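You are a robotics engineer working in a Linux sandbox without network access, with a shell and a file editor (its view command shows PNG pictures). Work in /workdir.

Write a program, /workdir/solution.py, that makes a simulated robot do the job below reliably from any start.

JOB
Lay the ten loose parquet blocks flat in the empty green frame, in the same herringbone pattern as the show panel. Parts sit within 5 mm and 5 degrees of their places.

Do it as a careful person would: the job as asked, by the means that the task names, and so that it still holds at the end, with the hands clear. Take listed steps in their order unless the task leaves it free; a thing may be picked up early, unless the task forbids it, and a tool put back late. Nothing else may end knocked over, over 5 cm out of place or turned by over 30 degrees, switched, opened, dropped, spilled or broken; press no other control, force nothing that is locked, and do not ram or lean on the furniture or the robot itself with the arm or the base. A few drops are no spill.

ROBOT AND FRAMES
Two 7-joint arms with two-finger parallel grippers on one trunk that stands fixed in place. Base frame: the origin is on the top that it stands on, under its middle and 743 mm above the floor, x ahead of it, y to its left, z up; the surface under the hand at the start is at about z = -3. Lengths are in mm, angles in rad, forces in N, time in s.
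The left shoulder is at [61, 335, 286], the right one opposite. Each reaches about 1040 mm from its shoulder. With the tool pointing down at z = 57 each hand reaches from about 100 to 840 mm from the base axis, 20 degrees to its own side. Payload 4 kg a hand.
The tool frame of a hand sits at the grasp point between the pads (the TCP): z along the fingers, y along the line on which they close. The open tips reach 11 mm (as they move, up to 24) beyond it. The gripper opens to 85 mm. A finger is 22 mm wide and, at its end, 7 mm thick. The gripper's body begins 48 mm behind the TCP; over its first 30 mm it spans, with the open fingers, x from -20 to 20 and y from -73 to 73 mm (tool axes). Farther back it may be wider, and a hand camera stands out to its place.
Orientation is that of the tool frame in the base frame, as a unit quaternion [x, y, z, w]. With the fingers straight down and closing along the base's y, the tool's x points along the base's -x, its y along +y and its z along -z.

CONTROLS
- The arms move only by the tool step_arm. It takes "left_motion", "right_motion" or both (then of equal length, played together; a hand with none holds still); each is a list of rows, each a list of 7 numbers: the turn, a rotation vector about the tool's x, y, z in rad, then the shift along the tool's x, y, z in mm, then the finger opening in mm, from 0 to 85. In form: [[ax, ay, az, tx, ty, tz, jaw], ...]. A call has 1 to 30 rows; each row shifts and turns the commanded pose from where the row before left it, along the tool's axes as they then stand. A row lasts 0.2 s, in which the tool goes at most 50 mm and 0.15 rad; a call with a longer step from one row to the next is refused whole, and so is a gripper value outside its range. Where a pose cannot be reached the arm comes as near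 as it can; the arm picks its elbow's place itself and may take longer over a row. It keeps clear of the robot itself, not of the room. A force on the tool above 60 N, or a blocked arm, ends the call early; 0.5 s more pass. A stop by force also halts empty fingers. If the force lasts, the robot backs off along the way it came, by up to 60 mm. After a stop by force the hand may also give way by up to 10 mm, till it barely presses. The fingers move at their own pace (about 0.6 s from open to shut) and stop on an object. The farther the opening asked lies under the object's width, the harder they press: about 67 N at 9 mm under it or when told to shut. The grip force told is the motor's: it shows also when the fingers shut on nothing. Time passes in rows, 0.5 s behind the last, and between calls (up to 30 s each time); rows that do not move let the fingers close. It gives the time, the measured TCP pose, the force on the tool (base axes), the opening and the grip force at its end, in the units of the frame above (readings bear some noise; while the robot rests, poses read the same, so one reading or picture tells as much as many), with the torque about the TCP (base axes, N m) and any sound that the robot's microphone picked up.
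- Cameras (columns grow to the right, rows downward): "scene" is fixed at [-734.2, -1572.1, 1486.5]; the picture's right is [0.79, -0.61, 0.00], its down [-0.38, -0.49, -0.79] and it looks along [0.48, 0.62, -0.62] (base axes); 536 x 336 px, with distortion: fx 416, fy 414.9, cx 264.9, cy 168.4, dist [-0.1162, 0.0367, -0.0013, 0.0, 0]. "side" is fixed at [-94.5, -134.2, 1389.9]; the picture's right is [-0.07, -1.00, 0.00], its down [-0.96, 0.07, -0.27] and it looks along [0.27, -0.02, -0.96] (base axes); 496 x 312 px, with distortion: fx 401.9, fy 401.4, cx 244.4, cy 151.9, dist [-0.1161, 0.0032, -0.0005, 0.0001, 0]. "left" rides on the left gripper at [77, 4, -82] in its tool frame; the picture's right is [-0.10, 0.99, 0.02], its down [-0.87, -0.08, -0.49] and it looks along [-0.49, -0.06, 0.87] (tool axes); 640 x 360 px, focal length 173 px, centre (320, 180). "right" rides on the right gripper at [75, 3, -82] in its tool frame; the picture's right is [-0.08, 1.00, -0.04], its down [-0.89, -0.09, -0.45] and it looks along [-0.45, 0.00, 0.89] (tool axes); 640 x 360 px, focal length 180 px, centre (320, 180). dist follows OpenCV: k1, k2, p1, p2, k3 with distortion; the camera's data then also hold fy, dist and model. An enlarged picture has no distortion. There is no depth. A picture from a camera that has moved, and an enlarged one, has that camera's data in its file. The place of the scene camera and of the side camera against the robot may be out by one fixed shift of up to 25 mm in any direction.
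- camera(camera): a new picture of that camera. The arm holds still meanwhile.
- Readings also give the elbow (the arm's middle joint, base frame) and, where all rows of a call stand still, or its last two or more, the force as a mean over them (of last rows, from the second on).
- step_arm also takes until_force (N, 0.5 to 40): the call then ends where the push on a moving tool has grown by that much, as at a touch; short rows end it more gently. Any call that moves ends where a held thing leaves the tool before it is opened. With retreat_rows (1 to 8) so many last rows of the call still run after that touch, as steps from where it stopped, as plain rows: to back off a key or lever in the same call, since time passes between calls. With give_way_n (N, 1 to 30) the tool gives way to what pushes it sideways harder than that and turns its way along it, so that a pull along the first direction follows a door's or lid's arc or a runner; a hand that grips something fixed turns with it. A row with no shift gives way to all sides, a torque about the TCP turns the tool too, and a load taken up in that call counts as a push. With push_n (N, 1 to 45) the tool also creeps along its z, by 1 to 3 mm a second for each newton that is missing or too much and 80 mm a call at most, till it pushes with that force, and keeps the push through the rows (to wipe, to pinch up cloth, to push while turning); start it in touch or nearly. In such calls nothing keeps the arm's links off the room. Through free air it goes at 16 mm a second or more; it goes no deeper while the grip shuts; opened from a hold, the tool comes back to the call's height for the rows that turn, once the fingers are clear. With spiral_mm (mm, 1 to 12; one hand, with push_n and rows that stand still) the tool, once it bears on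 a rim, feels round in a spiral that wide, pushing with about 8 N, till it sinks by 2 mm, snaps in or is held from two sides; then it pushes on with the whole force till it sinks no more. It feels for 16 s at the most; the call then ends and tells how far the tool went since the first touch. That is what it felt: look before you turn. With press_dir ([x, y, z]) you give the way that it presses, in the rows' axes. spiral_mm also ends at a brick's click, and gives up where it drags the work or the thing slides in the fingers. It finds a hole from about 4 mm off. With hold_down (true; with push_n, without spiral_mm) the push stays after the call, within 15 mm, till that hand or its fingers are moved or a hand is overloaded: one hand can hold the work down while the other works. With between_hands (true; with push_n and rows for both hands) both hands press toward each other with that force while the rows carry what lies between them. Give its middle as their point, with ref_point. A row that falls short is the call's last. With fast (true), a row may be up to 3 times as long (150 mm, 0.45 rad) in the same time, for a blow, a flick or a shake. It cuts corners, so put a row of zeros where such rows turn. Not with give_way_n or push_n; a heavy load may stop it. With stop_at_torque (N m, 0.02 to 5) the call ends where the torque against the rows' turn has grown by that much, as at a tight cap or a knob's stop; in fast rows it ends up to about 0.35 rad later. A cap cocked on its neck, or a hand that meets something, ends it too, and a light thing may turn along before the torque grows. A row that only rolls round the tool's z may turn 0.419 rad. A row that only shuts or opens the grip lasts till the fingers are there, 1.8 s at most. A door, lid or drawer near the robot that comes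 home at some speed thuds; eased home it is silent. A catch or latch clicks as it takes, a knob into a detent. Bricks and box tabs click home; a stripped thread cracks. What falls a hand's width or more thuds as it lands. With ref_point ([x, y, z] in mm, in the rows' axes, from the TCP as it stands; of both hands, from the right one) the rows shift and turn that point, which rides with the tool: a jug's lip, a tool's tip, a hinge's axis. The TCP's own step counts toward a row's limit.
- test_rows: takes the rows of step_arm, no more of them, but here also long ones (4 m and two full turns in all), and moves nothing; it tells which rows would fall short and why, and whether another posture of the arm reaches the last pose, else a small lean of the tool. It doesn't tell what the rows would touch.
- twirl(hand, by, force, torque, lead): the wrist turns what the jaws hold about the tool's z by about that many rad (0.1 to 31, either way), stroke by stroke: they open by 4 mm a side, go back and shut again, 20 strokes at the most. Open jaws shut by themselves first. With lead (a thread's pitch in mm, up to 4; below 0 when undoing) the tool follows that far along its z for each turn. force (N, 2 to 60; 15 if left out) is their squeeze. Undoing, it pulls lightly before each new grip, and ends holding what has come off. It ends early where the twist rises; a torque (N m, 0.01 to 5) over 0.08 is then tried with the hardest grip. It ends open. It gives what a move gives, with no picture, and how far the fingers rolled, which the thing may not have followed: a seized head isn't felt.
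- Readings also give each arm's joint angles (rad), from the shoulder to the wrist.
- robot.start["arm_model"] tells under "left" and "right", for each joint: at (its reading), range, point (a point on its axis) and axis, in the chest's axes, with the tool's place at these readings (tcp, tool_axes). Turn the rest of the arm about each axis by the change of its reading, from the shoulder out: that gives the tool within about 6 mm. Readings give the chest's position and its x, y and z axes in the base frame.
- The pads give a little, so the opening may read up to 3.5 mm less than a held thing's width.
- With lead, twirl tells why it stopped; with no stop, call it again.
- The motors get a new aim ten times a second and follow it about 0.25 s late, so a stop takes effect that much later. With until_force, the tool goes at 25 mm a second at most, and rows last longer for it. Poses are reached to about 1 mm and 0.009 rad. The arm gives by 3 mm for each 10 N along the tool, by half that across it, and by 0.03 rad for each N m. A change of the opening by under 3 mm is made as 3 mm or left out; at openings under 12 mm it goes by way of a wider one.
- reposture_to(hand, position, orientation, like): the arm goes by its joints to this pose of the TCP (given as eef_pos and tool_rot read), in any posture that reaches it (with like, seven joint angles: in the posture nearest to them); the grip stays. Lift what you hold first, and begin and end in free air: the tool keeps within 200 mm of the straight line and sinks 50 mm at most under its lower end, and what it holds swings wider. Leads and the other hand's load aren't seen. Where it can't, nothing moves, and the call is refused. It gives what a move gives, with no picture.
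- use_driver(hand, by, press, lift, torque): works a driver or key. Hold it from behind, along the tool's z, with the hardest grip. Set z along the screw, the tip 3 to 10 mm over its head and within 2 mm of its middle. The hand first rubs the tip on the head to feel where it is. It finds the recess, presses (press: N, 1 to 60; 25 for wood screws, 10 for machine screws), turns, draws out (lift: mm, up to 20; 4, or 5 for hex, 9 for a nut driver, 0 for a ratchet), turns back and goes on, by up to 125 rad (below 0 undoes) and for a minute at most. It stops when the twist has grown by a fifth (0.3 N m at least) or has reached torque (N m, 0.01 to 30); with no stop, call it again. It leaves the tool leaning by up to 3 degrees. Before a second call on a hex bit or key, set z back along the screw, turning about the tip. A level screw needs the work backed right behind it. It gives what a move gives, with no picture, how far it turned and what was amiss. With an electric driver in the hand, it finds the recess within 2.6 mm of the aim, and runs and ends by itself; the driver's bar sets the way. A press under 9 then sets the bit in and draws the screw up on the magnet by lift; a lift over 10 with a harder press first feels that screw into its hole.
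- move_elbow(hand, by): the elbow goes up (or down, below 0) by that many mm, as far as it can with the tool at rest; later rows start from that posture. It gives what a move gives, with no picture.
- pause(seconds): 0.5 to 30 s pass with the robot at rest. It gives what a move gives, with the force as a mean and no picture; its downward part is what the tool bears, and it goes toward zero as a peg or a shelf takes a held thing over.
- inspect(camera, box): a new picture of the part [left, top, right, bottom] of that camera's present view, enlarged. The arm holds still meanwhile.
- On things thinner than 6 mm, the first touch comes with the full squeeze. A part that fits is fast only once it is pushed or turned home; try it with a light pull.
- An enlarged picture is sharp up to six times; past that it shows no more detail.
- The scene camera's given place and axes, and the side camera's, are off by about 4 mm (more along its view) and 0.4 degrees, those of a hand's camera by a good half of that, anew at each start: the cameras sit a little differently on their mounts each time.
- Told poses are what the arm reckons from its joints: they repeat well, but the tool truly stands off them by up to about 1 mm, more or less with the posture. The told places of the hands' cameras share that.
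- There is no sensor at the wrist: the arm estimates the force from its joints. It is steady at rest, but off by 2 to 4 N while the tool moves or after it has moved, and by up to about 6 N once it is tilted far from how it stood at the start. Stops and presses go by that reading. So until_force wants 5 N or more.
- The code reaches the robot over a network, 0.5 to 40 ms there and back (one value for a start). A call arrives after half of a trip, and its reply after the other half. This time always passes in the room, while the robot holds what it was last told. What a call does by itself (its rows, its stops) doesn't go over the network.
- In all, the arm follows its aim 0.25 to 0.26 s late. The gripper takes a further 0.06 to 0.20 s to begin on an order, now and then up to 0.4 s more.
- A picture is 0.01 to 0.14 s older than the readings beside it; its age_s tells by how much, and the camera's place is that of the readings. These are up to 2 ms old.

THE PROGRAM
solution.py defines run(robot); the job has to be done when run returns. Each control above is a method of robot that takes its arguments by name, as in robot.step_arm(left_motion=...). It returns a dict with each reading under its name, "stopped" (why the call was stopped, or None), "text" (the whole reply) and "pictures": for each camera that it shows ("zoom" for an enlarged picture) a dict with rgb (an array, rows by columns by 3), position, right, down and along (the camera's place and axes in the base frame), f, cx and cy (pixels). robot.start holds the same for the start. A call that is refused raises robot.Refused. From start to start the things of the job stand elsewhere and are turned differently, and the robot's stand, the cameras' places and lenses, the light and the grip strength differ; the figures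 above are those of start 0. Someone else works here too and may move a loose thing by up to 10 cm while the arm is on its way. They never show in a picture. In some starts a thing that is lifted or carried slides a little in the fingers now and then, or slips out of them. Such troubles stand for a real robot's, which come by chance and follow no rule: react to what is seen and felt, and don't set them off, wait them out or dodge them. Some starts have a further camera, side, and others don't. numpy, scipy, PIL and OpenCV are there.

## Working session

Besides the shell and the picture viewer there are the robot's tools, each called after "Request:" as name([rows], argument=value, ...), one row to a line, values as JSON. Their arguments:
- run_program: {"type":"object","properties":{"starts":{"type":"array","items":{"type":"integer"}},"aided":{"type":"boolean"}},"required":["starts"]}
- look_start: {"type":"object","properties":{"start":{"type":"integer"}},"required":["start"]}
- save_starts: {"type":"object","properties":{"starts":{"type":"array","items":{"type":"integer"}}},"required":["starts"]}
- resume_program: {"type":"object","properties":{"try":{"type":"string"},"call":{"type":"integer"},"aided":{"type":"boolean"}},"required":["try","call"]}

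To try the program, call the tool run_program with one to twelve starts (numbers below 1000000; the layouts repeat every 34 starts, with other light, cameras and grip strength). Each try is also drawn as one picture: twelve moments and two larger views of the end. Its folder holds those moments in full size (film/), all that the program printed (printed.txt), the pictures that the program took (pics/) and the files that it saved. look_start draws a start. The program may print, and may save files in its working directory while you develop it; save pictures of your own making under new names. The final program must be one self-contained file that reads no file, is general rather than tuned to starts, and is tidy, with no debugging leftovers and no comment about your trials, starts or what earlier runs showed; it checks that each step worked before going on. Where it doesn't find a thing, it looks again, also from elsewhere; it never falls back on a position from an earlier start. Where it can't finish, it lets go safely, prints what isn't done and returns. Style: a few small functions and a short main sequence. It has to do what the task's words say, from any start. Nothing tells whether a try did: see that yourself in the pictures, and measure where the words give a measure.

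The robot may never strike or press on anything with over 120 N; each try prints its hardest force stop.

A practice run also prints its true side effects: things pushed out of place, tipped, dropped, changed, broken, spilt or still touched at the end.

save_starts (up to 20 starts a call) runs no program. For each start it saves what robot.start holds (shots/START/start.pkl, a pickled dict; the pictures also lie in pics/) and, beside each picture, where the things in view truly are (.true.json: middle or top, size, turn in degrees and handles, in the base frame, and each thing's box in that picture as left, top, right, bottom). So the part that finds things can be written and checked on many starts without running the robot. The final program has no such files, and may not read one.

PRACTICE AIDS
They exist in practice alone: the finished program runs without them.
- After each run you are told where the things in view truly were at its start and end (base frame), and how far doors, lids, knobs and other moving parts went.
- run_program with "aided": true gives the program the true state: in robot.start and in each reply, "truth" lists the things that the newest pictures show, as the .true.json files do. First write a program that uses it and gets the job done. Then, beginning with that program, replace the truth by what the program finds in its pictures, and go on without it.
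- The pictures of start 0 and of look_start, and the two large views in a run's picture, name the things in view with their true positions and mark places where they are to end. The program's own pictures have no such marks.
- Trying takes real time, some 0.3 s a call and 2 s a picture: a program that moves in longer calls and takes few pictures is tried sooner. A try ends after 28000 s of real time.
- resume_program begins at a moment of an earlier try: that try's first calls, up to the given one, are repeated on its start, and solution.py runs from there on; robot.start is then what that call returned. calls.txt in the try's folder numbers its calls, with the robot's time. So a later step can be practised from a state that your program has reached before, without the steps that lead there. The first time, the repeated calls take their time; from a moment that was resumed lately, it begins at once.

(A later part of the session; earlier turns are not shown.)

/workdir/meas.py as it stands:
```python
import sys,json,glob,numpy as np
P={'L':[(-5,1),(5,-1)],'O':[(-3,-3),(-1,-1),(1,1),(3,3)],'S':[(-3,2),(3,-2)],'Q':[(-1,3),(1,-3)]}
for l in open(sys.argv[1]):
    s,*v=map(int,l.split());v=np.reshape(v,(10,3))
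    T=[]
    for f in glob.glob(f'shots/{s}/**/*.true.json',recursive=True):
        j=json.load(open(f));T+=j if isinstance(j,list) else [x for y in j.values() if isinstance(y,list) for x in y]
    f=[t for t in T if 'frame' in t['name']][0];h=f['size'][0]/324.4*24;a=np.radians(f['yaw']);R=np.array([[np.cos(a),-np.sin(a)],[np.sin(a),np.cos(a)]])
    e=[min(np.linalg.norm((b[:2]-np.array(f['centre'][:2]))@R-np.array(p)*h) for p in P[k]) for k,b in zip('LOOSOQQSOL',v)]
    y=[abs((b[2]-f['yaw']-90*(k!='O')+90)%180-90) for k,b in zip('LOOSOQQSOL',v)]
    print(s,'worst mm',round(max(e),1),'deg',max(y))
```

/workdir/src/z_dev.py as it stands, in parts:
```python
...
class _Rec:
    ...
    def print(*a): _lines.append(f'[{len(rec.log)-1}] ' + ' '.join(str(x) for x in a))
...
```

Request:
run_program(starts=[68003,68038,68077,68112,68152,68191,68204,68239,68274,68311,68346,68381])

```text
start 68003: the program ran to its end; ended at 450 s after 289 calls; force stops 0; side effects: none; picture: runs/025_start68003/film.png
truly, at the start (base frame, mm): long smoked oak block middle [186.0, 282.0, 3.0], turned -106.0 degrees; long oak block middle [115.0, -14.0, 3.0], turned 105.0 degrees; long oak block middle [733.0, -34.0, 3.0], turned 178.0 degrees; short smoked oak block middle [327.0, 241.0, 3.0], turned 121.0 degrees; long oak block middle [741.0, -100.0, 3.0], turned 179.0 degrees; square smoked oak block middle [199.0, 124.0, 3.0], turned 166.0 degrees; square smoked oak block middle [228.0, -221.0, 3.0], turned -30.0 degrees; short smoked oak block middle [225.0, 17.0, 3.0], turned -22.0 degrees; long oak block middle [781.0, -218.0, 3.0], turned 87.0 degrees; long smoked oak block middle [742.0, 98.0, 3.0], turned -93.0 degrees; show panel middle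 [472.0, -267.0, 132.0], turned 169.0 degrees; parquet frame middle [455.0, 7.0, 5.0], turned 173.0 degrees
truly, at the end (base frame, mm): long smoked oak block middle [567.0, -29.0, 15.0], turned -97.0 degrees; long oak block middle [381.0, -53.0, 15.0], turned 173.0 degrees; long oak block middle [532.0, 68.0, 15.0], turned 173.0 degrees; short smoked oak block middle [394.0, 61.0, 15.0], turned 83.0 degrees; long oak block middle [482.0, 28.0, 15.0], turned 173.0 degrees; square smoked oak block middle [442.0, 79.0, 15.0], turned 83.0 degrees; square smoked oak block middle [472.0, -63.0, 15.0], turned -97.0 degrees; short smoked oak block middle [520.0, -45.0, 15.0], turned -97.0 degrees; long oak block middle [432.0, -12.0, 15.0], turned 174.0 degrees; long smoked oak block middle [345.0, 44.0, 15.0], turned -96.0 degrees; show panel middle [472.0, -267.0, 132.0], turned 169.0 degrees; parquet frame middle [455.0, 7.0, 5.0], turned 173.0 degrees
All ten blocks are laid as the panel shows.

start 68038: the program ran to its end; ended at 584 s after 347 calls; force stops 0; side effects: none; picture: runs/025_start68038/film.png
truly, at the start (base frame, mm): long smoked oak block middle [244.0, 583.0, 5.0], turned 110.0 degrees; long oak block middle [4.0, 453.0, 5.0], turned 45.0 degrees; long oak block middle [142.0, 560.0, 5.0], turned -61.0 degrees; short smoked oak block middle [237.0, -39.0, 5.0], turned -96.0 degrees; long oak block middle [153.0, -118.0, 5.0], turned -82.0 degrees; square smoked oak block middle [355.0, 46.0, 5.0], turned -50.0 degrees; square smoked oak block middle [90.0, 100.0, 5.0], turned -73.0 degrees; short smoked oak block middle [550.0, -67.0, 5.0], turned -48.0 degrees; long oak block middle [385.0, 610.0, 5.0], turned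 -111.0 degrees; long smoked oak block middle [421.0, -104.0, 5.0], turned 82.0 degrees; show panel middle [579.0, 271.0, 133.0], turned -91.0 degrees; wax carton middle [578.0, 884.0, 58.0], turned -80.0 degrees; parquet frame middle [277.0, 254.0, 7.0], turned -84.0 degrees
truly, at the end (base frame, mm): long smoked oak block middle [265.0, 134.0, 17.0], turned 7.0 degrees; long oak block middle [356.0, 192.0, 17.0], turned -84.0 degrees; long oak block middle [302.0, 234.0, 17.0], turned -84.0 degrees; short smoked oak block middle [316.0, 331.0, 17.0], turned 6.0 degrees; long oak block middle [250.0, 276.0, 17.0], turned -84.0 degrees; square smoked oak block middle [208.0, 224.0, 17.0], turned 6.0 degrees; square smoked oak block middle [344.0, 287.0, 17.0], turned -174.0 degrees; short smoked oak block middle [236.0, 179.0, 17.0], turned 6.0 degrees; long oak block middle [198.0, 318.0, 17.0], turned 96.0 degrees; long smoked oak block middle [289.0, 376.0, 17.0], turned -174.0 degrees
Looking again: a block is not where it was
All ten blocks are laid as the panel shows.

start 68077: the program ran to its end; ended at 466 s after 296 calls; force stops 0; side effects: none; picture: runs/025_start68077/film.png
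truly, at the start (base frame, mm): long smoked oak block middle [500.0, 301.0, 2.0], turned -174.0 degrees; long oak block middle [84.0, 155.0, 2.0], turned -179.0 degrees; long oak block middle [59.0, -209.0, 2.0], turned -2.0 degrees; short smoked oak block middle [196.0, 366.0, 2.0], turned 50.0 degrees; long oak block middle [404.0, 434.0, 2.0], turned 51.0 degrees; square smoked oak block middle [276.0, -318.0, 2.0], turned 63.0 degrees; square smoked oak block middle [194.0, -341.0, 2.0], turned 14.0 degrees; short smoked oak block middle [637.0, -234.0, 2.0], turned 158.0 degrees; long oak block middle [439.0, -189.0, 2.0], turned 5.0 degrees; long smoked oak block middle [392.0, -330.0, 2.0], turned -66.0 degrees; show panel middle [573.0, 46.0, 123.0], turned -85.0 degrees; parquet frame middle [315.0, 12.0, 4.0], turned -87.0 degrees
truly, at the end (base frame, mm): long smoked oak block middle [296.0, -111.0, 15.0], turned 3.0 degrees; long oak block middle [238.0, 83.0, 15.0], turned 93.0 degrees; long oak block middle [391.0, -57.0, 15.0], turned -87.0 degrees; short smoked oak block middle [269.0, -61.0, 15.0], turned 3.0 degrees; long oak block middle [288.0, 37.0, 15.0], turned -87.0 degrees; square smoked oak block middle [242.0, -14.0, 15.0], turned -177.0 degrees; square smoked oak block middle [386.0, 42.0, 15.0], turned -177.0 degrees; short smoked oak block middle [360.0, 89.0, 15.0], turned -177.0 degrees; long oak block middle [339.0, -9.0, 15.0], turned 93.0 degrees; long smoked oak block middle [333.0, 137.0, 15.0], turned 3.0 degrees; show panel middle [573.0, 46.0, 123.0], turned -85.0 degrees; parquet frame middle [315.0, 12.0, 4.0], turned -87.0 degrees
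All ten blocks are laid as the panel shows.

start 68112: the program ran to its end; ended at 667 s after 392 calls; force stops 0; side effects: none; picture: runs/025_start68112/film.png
truly, at the start (base frame, mm): long smoked oak block middle [427.0, 483.0, 3.0], turned -146.0 degrees; long oak block middle [547.0, 105.0, 3.0], turned 50.0 degrees; long oak block middle [546.0, 257.0, 3.0], turned -166.0 degrees; short smoked oak block middle [52.0, 154.0, 3.0], turned 108.0 degrees; long oak block middle [167.0, -118.0, 3.0], turned 38.0 degrees; square smoked oak block middle [151.0, -7.0, 3.0], turned -73.0 degrees; square smoked oak block middle [316.0, -109.0, 3.0], turned -52.0 degrees; short smoked oak block middle [757.0, 192.0, 3.0], turned -5.0 degrees; long oak block middle [198.0, -297.0, 3.0], turned 47.0 degrees; long smoked oak block middle [-33.0, -138.0, 3.0], turned -152.0 degrees; show panel middle [531.0, -148.0, 132.0], turned -137.0 degrees; parquet frame middle [321.0, 116.0, 5.0], turned -139.0 degrees
truly, at the end (base frame, mm): long smoked oak block middle [216.0, 57.0, 15.0], turned 132.0 degrees; long oak block middle [319.0, 85.0, 15.0], turned 41.0 degrees; long oak block middle [328.0, 218.0, 15.0], turned -139.0 degrees; short smoked oak block middle [236.0, 107.0, 15.0], turned 131.0 degrees; long oak block middle [323.0, 152.0, 15.0], turned 41.0 degrees; square smoked oak block middle [386.0, 80.0, 15.0], turned -49.0 degrees; square smoked oak block middle [256.0, 156.0, 15.0], turned -49.0 degrees; short smoked oak block middle [406.0, 129.0, 15.0], turned 131.0 degrees; long oak block middle [314.0, 17.0, 15.0], turned 41.0 degrees; long smoked oak block middle [427.0, 177.0, 15.0], turned 131.0 degrees; show panel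 middle [531.0, -148.0, 132.0], turned -137.0 degrees
Looking again: a block slipped out of the right hand
Looking again: a block slipped out of the left hand
All ten blocks are laid as the panel shows.

start 68152: the program ran to its end; ended at 626 s after 361 calls; force stops 0; side effects: none; picture: runs/025_start68152/film.png
truly, at the start (base frame, mm): long smoked oak block middle [183.0, -220.0, 5.0], turned 120.0 degrees; long oak block middle [777.0, 82.0, 5.0], turned -161.0 degrees; long oak block middle [210.0, 50.0, 5.0], turned -3.0 degrees; short smoked oak block middle [351.0, 214.0, 5.0], turned 50.0 degrees; long oak block middle [729.0, 246.0, 5.0], turned 20.0 degrees; square smoked oak block middle [113.0, 159.0, 5.0], turned 9.0 degrees; square smoked oak block middle [92.0, 17.0, 5.0], turned -22.0 degrees; short smoked oak block middle [650.0, -284.0, 5.0], turned 80.0 degrees; long oak block middle [195.0, -34.0, 5.0], turned 174.0 degrees; long smoked oak block middle [769.0, -38.0, 5.0], turned 136.0 degrees; show panel middle [440.0, -251.0, 121.0], turned 176.0 degrees; parquet frame middle [480.0, -15.0, 7.0], turned 177.0 degrees
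truly, at the end (base frame, mm): long smoked oak block middle [368.0, 15.0, 17.0], turned -93.0 degrees; long oak block middle [458.0, -35.0, 17.0], turned 177.0 degrees; long oak block middle [554.0, 52.0, 17.0], turned -3.0 degrees; short smoked oak block middle [549.0, -62.0, 17.0], turned 87.0 degrees; long oak block middle [410.0, -79.0, 17.0], turned -3.0 degrees; square smoked oak block middle [462.0, 56.0, 17.0], turned 87.0 degrees; square smoked oak block middle [502.0, -85.0, 17.0], turned 87.0 degrees; short smoked oak block middle [416.0, 35.0, 17.0], turned 87.0 degrees; long oak block middle [506.0, 9.0, 17.0], turned 177.0 degrees; long smoked oak block middle [595.0, -42.0, 17.0], turned 87.0 degrees; show panel middle [440.0, -251.0, 121.0], turned 176.0 degrees; parquet frame middle [481.0, -15.0, 7.0], turned 177.0 degrees
All ten blocks are laid as the panel shows.

start 68191: the program ran to its end; ended at 578 s after 332 calls; force stops 0; side effects: none; picture: runs/025_start68191/film.png
truly, at the start (base frame, mm): long smoked oak block middle [147.0, -139.0, 10.0], turned 79.0 degrees; long oak block middle [152.0, 466.0, 10.0], turned 92.0 degrees; long oak block middle [619.0, 11.0, 10.0], turned 171.0 degrees; short smoked oak block middle [405.0, -69.0, 10.0], turned 127.0 degrees; long oak block middle [453.0, 546.0, 10.0], turned -111.0 degrees; square smoked oak block middle [257.0, -94.0, 10.0], turned 74.0 degrees; square smoked oak block middle [93.0, 56.0, 10.0], turned -123.0 degrees; short smoked oak block middle [255.0, 46.0, 10.0], turned -93.0 degrees; long oak block middle [670.0, 492.0, 10.0], turned -72.0 degrees; long smoked oak block middle [335.0, 598.0, 10.0], turned -4.0 degrees; parquet frame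 middle [394.0, 293.0, 12.0], turned -95.0 degrees; show panel middle [687.0, 216.0, 128.0], turned -98.0 degrees; wax carton middle [753.0, 845.0, 60.0], turned -90.0 degrees
truly, at the end (base frame, mm): long smoked oak block middle [426.0, 408.0, 22.0], turned 175.0 degrees; long oak block middle [414.0, 270.0, 22.0], turned 85.0 degrees; long oak block middle [457.0, 220.0, 22.0], turned 86.0 degrees; short smoked oak block middle [445.0, 360.0, 22.0], turned 175.0 degrees; long oak block middle [330.0, 369.0, 22.0], turned -95.0 degrees; square smoked oak block middle [322.0, 277.0, 22.0], turned 175.0 degrees; square smoked oak block middle [465.0, 312.0, 22.0], turned -5.0 degrees; short smoked oak block middle [341.0, 229.0, 22.0], turned -5.0 degrees; long oak block middle [372.0, 319.0, 22.0], turned -95.0 degrees; long smoked oak block middle [361.0, 181.0, 22.0], turned -5.0 degrees; parquet frame middle [394.0, 293.0, 12.0], turned -95.0 degrees; show panel middle [687.0, 216.0, 128.0], turned -98.0 degrees
All ten blocks are laid as the panel shows.

start 68204: the program ran to its end; ended at 510 s after 323 calls; force stops 0; side effects: none; picture: runs/025_start68204/film.png
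truly, at the start (base frame, mm): long smoked oak block middle [372.0, 160.0, 7.0], turned 90.0 degrees; long oak block middle [128.0, 152.0, 7.0], turned -39.0 degrees; long oak block middle [263.0, 181.0, 7.0], turned 72.0 degrees; short smoked oak block middle [182.0, -366.0, 7.0], turned 74.0 degrees; long oak block middle [598.0, 190.0, 7.0], turned 143.0 degrees; square smoked oak block middle [125.0, -532.0, 7.0], turned 175.0 degrees; square smoked oak block middle [499.0, -399.0, 7.0], turned -97.0 degrees; short smoked oak block middle [390.0, -381.0, 7.0], turned -38.0 degrees; long oak block middle [457.0, -266.0, 7.0], turned 103.0 degrees; long smoked oak block middle [391.0, -579.0, 7.0], turned -157.0 degrees; show panel middle [627.0, -177.0, 134.0], turned -93.0 degrees; parquet frame middle [287.0, -117.0, 9.0], turned -92.0 degrees
truly, at the end (base frame, mm): long smoked oak block middle [314.0, -3.0, 19.0], turned -2.0 degrees; long oak block middle [220.0, -46.0, 19.0], turned -92.0 degrees; long oak block middle [264.0, -92.0, 19.0], turned 88.0 degrees; short smoked oak block middle [238.0, -183.0, 19.0], turned -2.0 degrees; long oak block middle [354.0, -187.0, 19.0], turned 88.0 degrees; square smoked oak block middle [217.0, -137.0, 19.0], turned 178.0 degrees; square smoked oak block middle [356.0, -95.0, 19.0], turned -2.0 degrees; short smoked oak block middle [334.0, -49.0, 19.0], turned -2.0 degrees; long oak block middle [308.0, -139.0, 19.0], turned 88.0 degrees; long smoked oak block middle [260.0, -230.0, 19.0], turned 178.0 degrees; show panel middle [627.0, -177.0, 134.0], turned -93.0 degrees; parquet frame middle [287.0, -117.0, 9.0], turned -92.0 degrees
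Looking again: a block is not where it was
All ten blocks are laid as the panel shows.

start 68239: the program ran to its end; ended at 518 s after 328 calls; force stops 0; side effects: none; picture: runs/025_start68239/film.png
truly, at the start (base frame, mm): long smoked oak block middle [535.0, -345.0, 9.0], turned -20.0 degrees; long oak block middle [201.0, -459.0, 9.0], turned 2.0 degrees; long oak block middle [613.0, 282.0, 9.0], turned 67.0 degrees; short smoked oak block middle [398.0, 284.0, 9.0], turned -129.0 degrees; long oak block middle [296.0, -373.0, 9.0], turned 16.0 degrees; square smoked oak block middle [212.0, -244.0, 9.0], turned 47.0 degrees; square smoked oak block middle [126.0, -223.0, 9.0], turned 147.0 degrees; short smoked oak block middle [379.0, -257.0, 9.0], turned 110.0 degrees; long oak block middle [56.0, 185.0, 9.0], turned 25.0 degrees; long smoked oak block middle [233.0, 308.0, 9.0], turned -105.0 degrees; show panel middle [627.0, -25.0, 139.0], turned -92.0 degrees; parquet frame middle [307.0, -16.0, 11.0], turned -93.0 degrees; glide carton middle [623.0, -612.0, 48.0], turned -141.0 degrees
truly, at the end (base frame, mm): long smoked oak block middle [274.0, -137.0, 22.0], turned -3.0 degrees; long oak block middle [376.0, -95.0, 22.0], turned 87.0 degrees; long oak block middle [329.0, -40.0, 22.0], turned 87.0 degrees; short smoked oak block middle [362.0, 57.0, 22.0], turned 177.0 degrees; long oak block middle [282.0, 12.0, 22.0], turned 87.0 degrees; square smoked oak block middle [230.0, -35.0, 22.0], turned 177.0 degrees; square smoked oak block middle [381.0, 6.0, 22.0], turned 176.0 degrees; short smoked oak block middle [252.0, -86.0, 22.0], turned 177.0 degrees; long oak block middle [236.0, 64.0, 22.0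], turned -93.0 degrees; long smoked oak block middle [339.0, 108.0, 22.0], turned 177.0 degrees; parquet frame middle [307.0, -16.0, 11.0], turned -93.0 degrees; show panel middle [627.0, -25.0, 139.0], turned -92.0 degrees
Looking again: a block is not where it was
All ten blocks are laid as the panel shows.

start 68274: the program ran to its end; ended at 701 s after 419 calls; force stops 0; side effects: none; picture: runs/025_start68274/film.png
truly, at the start (base frame, mm): long smoked oak block middle [537.0, 333.0, 5.0], turned 101.0 degrees; long oak block middle [536.0, -259.0, 5.0], turned -68.0 degrees; long oak block middle [292.0, 315.0, 5.0], turned -101.0 degrees; short smoked oak block middle [384.0, -498.0, 5.0], turned 139.0 degrees; long oak block middle [380.0, -356.0, 5.0], turned 94.0 degrees; square smoked oak block middle [437.0, -200.0, 5.0], turned -106.0 degrees; square smoked oak block middle [174.0, -214.0, 5.0], turned 135.0 degrees; short smoked oak block middle [194.0, 292.0, 5.0], turned 13.0 degrees; long oak block middle [54.0, -101.0, 5.0], turned 176.0 degrees; long smoked oak block middle [362.0, 361.0, 5.0], turned -100.0 degrees; show panel middle [596.0, 45.0, 128.0], turned -94.0 degrees; parquet frame middle [327.0, 43.0, 7.0], turned -86.0 degrees
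truly, at the end (base frame, mm): long smoked oak block middle [312.0, -69.0, 16.0], turned 4.0 degrees; long oak block middle [302.0, 65.0, 16.0], turned -86.0 degrees; long oak block middle [349.0, 24.0, 16.0], turned -86.0 degrees; short smoked oak block middle [286.0, -25.0, 16.0], turned -176.0 degrees; long oak block middle [254.0, 106.0, 16.0], turned 94.0 degrees; square smoked oak block middle [392.0, 72.0, 16.0], turned 4.0 degrees; square smoked oak block middle [261.0, 17.0, 16.0], turned -176.0 degrees; short smoked oak block middle [365.0, 115.0, 16.0], turned -176.0 degrees; long oak block middle [399.0, -17.0, 16.0], turned -86.0 degrees; long smoked oak block middle [342.0, 158.0, 16.0], turned -176.0 degrees; show panel middle [596.0, 45.0, 128.0], turned -94.0 degrees; parquet frame middle [327.0, 43.0, 7.0], turned -86.0 degrees
Looking again: a block is not where it was
Looking again: a block slipped out of the left hand
Looking again: a block slipped out of the right hand
All ten blocks are laid as the panel shows.

start 68311: the program ran to its end; ended at 469 s after 294 calls; force stops 0; side effects: none; picture: runs/025_start68311/film.png
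truly, at the start (base frame, mm): long smoked oak block middle [220.0, -65.0, 2.0], turned -154.0 degrees; long oak block middle [301.0, -211.0, 2.0], turned -17.0 degrees; long oak block middle [304.0, 448.0, 2.0], turned 69.0 degrees; short smoked oak block middle [139.0, 46.0, 2.0], turned 84.0 degrees; long oak block middle [545.0, 356.0, 2.0], turned 134.0 degrees; square smoked oak block middle [100.0, -116.0, 2.0], turned -178.0 degrees; square smoked oak block middle [341.0, -67.0, 2.0], turned -113.0 degrees; short smoked oak block middle [-57.0, 94.0, 2.0], turned 54.0 degrees; long oak block middle [650.0, 424.0, 2.0], turned -100.0 degrees; long smoked oak block middle [561.0, 547.0, 2.0], turned -122.0 degrees; parquet frame middle [380.0, 180.0, 4.0], turned -139.0 degrees; show panel middle [601.0, -72.0, 132.0], turned -139.0 degrees
truly, at the end (base frame, mm): long smoked oak block middle [271.0, 118.0, 14.0], turned 131.0 degrees; long oak block middle [387.0, 286.0, 14.0], turned 41.0 degrees; long oak block middle [382.0, 217.0, 14.0], turned 41.0 degrees; short smoked oak block middle [469.0, 194.0, 14.0], turned 131.0 degrees; long oak block middle [378.0, 148.0, 14.0], turned 42.0 degrees; square smoked oak block middle [448.0, 143.0, 14.0], turned -49.0 degrees; square smoked oak block middle [313.0, 221.0, 14.0], turned -49.0 degrees; short smoked oak block middle [293.0, 170.0, 14.0], turned -49.0 degrees; long oak block middle [374.0, 77.0, 14.0], turned -138.0 degrees; long smoked oak block middle [489.0, 245.0, 14.0], turned 131.0 degrees; show panel middle [601.0, -72.0, 132.0], turned -139.0 degrees
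All ten blocks are laid as the panel shows.

start 68346: the program ran to its end; ended at 444 s after 291 calls; force stops 0; side effects: none; picture: runs/025_start68346/film.png
truly, at the start (base frame, mm): long smoked oak block middle [529.0, 337.0, 11.0], turned -66.0 degrees; long oak block middle [213.0, 446.0, 11.0], turned -97.0 degrees; long oak block middle [226.0, -356.0, 11.0], turned -157.0 degrees; short smoked oak block middle [207.0, -133.0, 11.0], turned 89.0 degrees; long oak block middle [383.0, 356.0, 11.0], turned -89.0 degrees; square smoked oak block middle [79.0, -229.0, 11.0], turned 60.0 degrees; square smoked oak block middle [96.0, -126.0, 11.0], turned -26.0 degrees; short smoked oak block middle [287.0, 399.0, 11.0], turned -108.0 degrees; long oak block middle [244.0, -243.0, 11.0], turned 0.0 degrees; long smoked oak block middle [538.0, -197.0, 11.0], turned 13.0 degrees; show panel middle [635.0, 59.0, 128.0], turned -89.0 degrees; parquet frame middle [300.0, 106.0, 13.0], turned -93.0 degrees
truly, at the end (base frame, mm): long smoked oak block middle [332.0, 235.0, 24.0], turned 177.0 degrees; long oak block middle [373.0, 24.0, 24.0], turned -93.0 degrees; long oak block middle [323.0, 81.0, 24.0], turned -93.0 degrees; short smoked oak block middle [355.0, 182.0, 24.0], turned -3.0 degrees; long oak block middle [226.0, 189.0, 24.0], turned 87.0 degrees; square smoked oak block middle [378.0, 130.0, 24.0], turned -4.0 degrees; square smoked oak block middle [220.0, 86.0, 24.0], turned -3.0 degrees; short smoked oak block middle [243.0, 34.0, 24.0], turned 177.0 degrees; long oak block middle [274.0, 135.0, 24.0], turned 87.0 degrees; long smoked oak block middle [266.0, -20.0, 24.0], turned -4.0 degrees; parquet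 frame middle [300.0, 106.0, 13.0], turned -93.0 degrees; show panel middle [635.0, 59.0, 128.0], turned -89.0 degrees
All ten blocks are laid as the panel shows.

start 68381: the program ran to its end; ended at 620 s after 379 calls; force stops 0; side effects: none; picture: runs/025_start68381/film.png
truly, at the start (base frame, mm): long smoked oak block middle [360.0, -280.0, 10.0], turned -82.0 degrees; long oak block middle [446.0, -311.0, 10.0], turned -78.0 degrees; long oak block middle [220.0, 262.0, 10.0], turned 82.0 degrees; short smoked oak block middle [284.0, -397.0, 10.0], turned -142.0 degrees; long oak block middle [412.0, 289.0, 10.0], turned -94.0 degrees; square smoked oak block middle [-9.0, -199.0, 10.0], turned -153.0 degrees; square smoked oak block middle [568.0, -238.0, 10.0], turned 36.0 degrees; short smoked oak block middle [257.0, -245.0, 10.0], turned 161.0 degrees; long oak block middle [596.0, 282.0, 10.0], turned -116.0 degrees; long smoked oak block middle [88.0, 169.0, 10.0], turned -56.0 degrees; show panel middle [624.0, -14.0, 127.0], turned -91.0 degrees; parquet frame middle [289.0, -8.0, 13.0], turned -91.0 degrees; wax carton middle [664.0, 581.0, 55.0], turned -87.0 degrees
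truly, at the end (base frame, mm): long smoked oak block middle [261.0, -135.0, 23.0], turned -1.0 degrees; long oak block middle [212.0, 71.0, 23.0], turned -91.0 degrees; long oak block middle [262.0, 19.0, 23.0], turned 89.0 degrees; short smoked oak block middle [341.0, 70.0, 23.0], turned 179.0 degrees; long oak block middle [313.0, -32.0, 23.0], turned -91.0 degrees; square smoked oak block middle [366.0, 18.0, 23.0], turned 179.0 degrees; square smoked oak block middle [211.0, -31.0, 23.0], turned 179.0 degrees; short smoked oak block middle [236.0, -83.0, 23.0], turned 179.0 degrees; long oak block middle [365.0, -86.0, 23.0], turned -90.0 degrees; long smoked oak block middle [317.0, 121.0, 23.0], turned -1.0 degrees; parquet frame middle [289.0, -8.0, 13.0], turned -91.0 degrees; show panel middle [624.0, -14.0, 127.0], turned -91.0 degrees
Looking again: a block is not where it was
Looking again: a block slipped out of the right hand
All ten blocks are laid as the panel shows.
```

Request:
save_starts(starts=[68003,68038,68077,68112,68152,68191,68204,68239,68274,68311,68346,68381])

```text
shots/68003: start.pkl, pics/000_scene.true.json, pics/000_right.true.json, pics/000_left.true.json, pics/000_side.true.json
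shots/68038: start.pkl, pics/000_scene.true.json, pics/000_right.true.json, pics/000_left.true.json, pics/000_side.true.json
shots/68077: start.pkl, pics/000_scene.true.json, pics/000_right.true.json, pics/000_left.true.json, pics/000_side.true.json
shots/68112: start.pkl, pics/000_scene.true.json, pics/000_right.true.json, pics/000_left.true.json, pics/000_side.true.json
shots/68152: start.pkl, pics/000_scene.true.json, pics/000_right.true.json, pics/000_left.true.json, pics/000_side.true.json
shots/68191: start.pkl, pics/000_scene.true.json, pics/000_right.true.json, pics/000_left.true.json, pics/000_side.true.json
shots/68204: start.pkl, pics/000_scene.true.json, pics/000_right.true.json, pics/000_left.true.json, pics/000_side.true.json
shots/68239: start.pkl, pics/000_scene.true.json, pics/000_right.true.json, pics/000_left.true.json, pics/000_side.true.json
shots/68274: start.pkl, pics/000_scene.true.json, pics/000_right.true.json, pics/000_left.true.json, pics/000_side.true.json
shots/68311: start.pkl, pics/000_scene.true.json, pics/000_right.true.json, pics/000_left.true.json, pics/000_side.true.json
shots/68346: start.pkl, pics/000_scene.true.json, pics/000_right.true.json, pics/000_left.true.json, pics/000_side.true.json
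shots/68381: start.pkl, pics/000_scene.true.json, pics/000_right.true.json, pics/000_left.true.json, pics/000_side.true.json
```

```bash
cd /workdir && cat > m025.txt <<'E'
68003 567 -29 -97 381 -53 173 532 68 173 394 61 83 482 28 173 442 79 83 472 -63 -97 520 -45 -97 432 -12 174 345 44 -96
68038 265 134 7 356 192 -84 302 234 -84 316 331 6 250 276 -84 208 224 6 344 287 -174 236 179 6 198 318 96 289 376 -174
68077 296 -111 3 238 83 93 391 -57 -87 269 -61 3 288 37 -87 242 -14 -177 386 42 -177 360 89 -177 339 -9 93 333 137 3
68112 216 57 132 319 85 41 328 218 -139 236 107 131 323 152 41 386 80 -49 256 156 -49 406 129 131 314 17 41 427 177 131
68152 368 15 -93 458 -35 177 554 52 -3 549 -62 87 410 -79 -3 462 56 87 502 -85 87 416 35 87 506 9 177 595 -42 87
68191 426 408 175 414 270 85 457 220 86 445 360 175 330 369 -95 322 277 175 465 312 -5 341 229 -5 372 319 -95 361 181 -5
68204 314 -3 -2 220 -46 -92 264 -92 88 238 -183 -2 354 -187 88 217 -137 178 356 -95 -2 334 -49 -2 308 -139 88 260 -230 178
68239 274 -137 -3 376 -95 87 329 -40 87 362 57 177 282 12 87 230 -35 177 381 6 176 252 -86 177 236 64 -93 339 108 177
68274 312 -69 4 302 65 -86 349 24 -86 286 -25 -176 254 106 94 392 72 4 261 17 -176 365 115 -176 399 -17 -86 342 158 -176
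68311 271 118 131 387 286 41 382 217 41 469 194 131 378 148 42 448 143 -49 313 221 -49 293 170 -49 374 77 -138 489 245 131
68346 332 235 177 373 24 -93 323 81 -93 355 182 -3 226 189 87 378 130 -4 220 86 -3 243 34 177 274 135 87 266 -20 -4
68381 261 -135 -1 212 71 -91 262 19 89 341 70 179 313 -32 -91 366 18 179 211 -31 179 236 -83 179 365 -86 -90 317 121 -1
E
sleep 45; python3 meas.py m025.txt; ls runs/025_start68112
```

```text
68003 worst mm 3.0 deg 1.0
68038 worst mm 2.5 deg 1.0
68077 worst mm 3.3 deg 0.0
68112 worst mm 2.7 deg 1.0
68152 worst mm 3.5 deg 0.0
68191 worst mm 3.1 deg 1.0
68204 worst mm 2.2 deg 0.0
68239 worst mm 3.0 deg 1.0
68274 worst mm 2.7 deg 0.0
68311 worst mm 3.0 deg 1.0
68346 worst mm 3.1 deg 1.0
68381 worst mm 2.6 deg 1.0
calls.txt
film
film.png
pics
printed.txt
solution.py
```

View /workdir/runs/025_start68274/film.png

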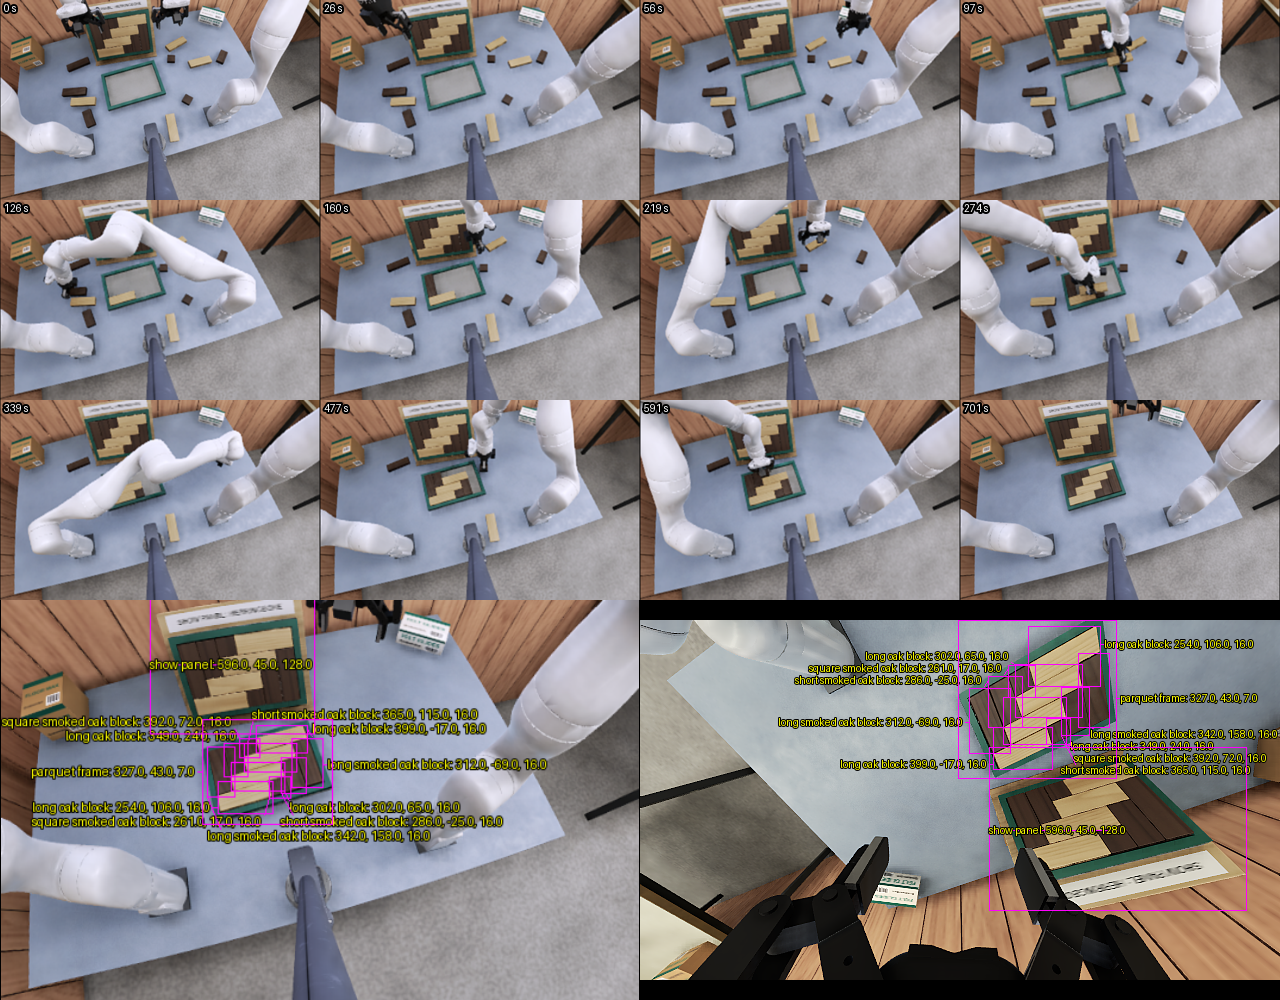

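```bash
cd /workdir; cmp solution.py final_v4.py; python3 -c "
L=[l for l in range(34) if l not in (3,4,9,10,16,21,0,1,2,5,6,7)]
S=[102000+34*k+l for k,l in enumerate(L)];print(S[:11],S[11:])"
```

```text
[102008, 102045, 102080, 102115, 102150, 102185, 102221, 102256, 102291, 102326, 102362] [102397, 102432, 102467, 102502, 102537, 102572, 102607, 102642, 102677, 102712, 102747]
```

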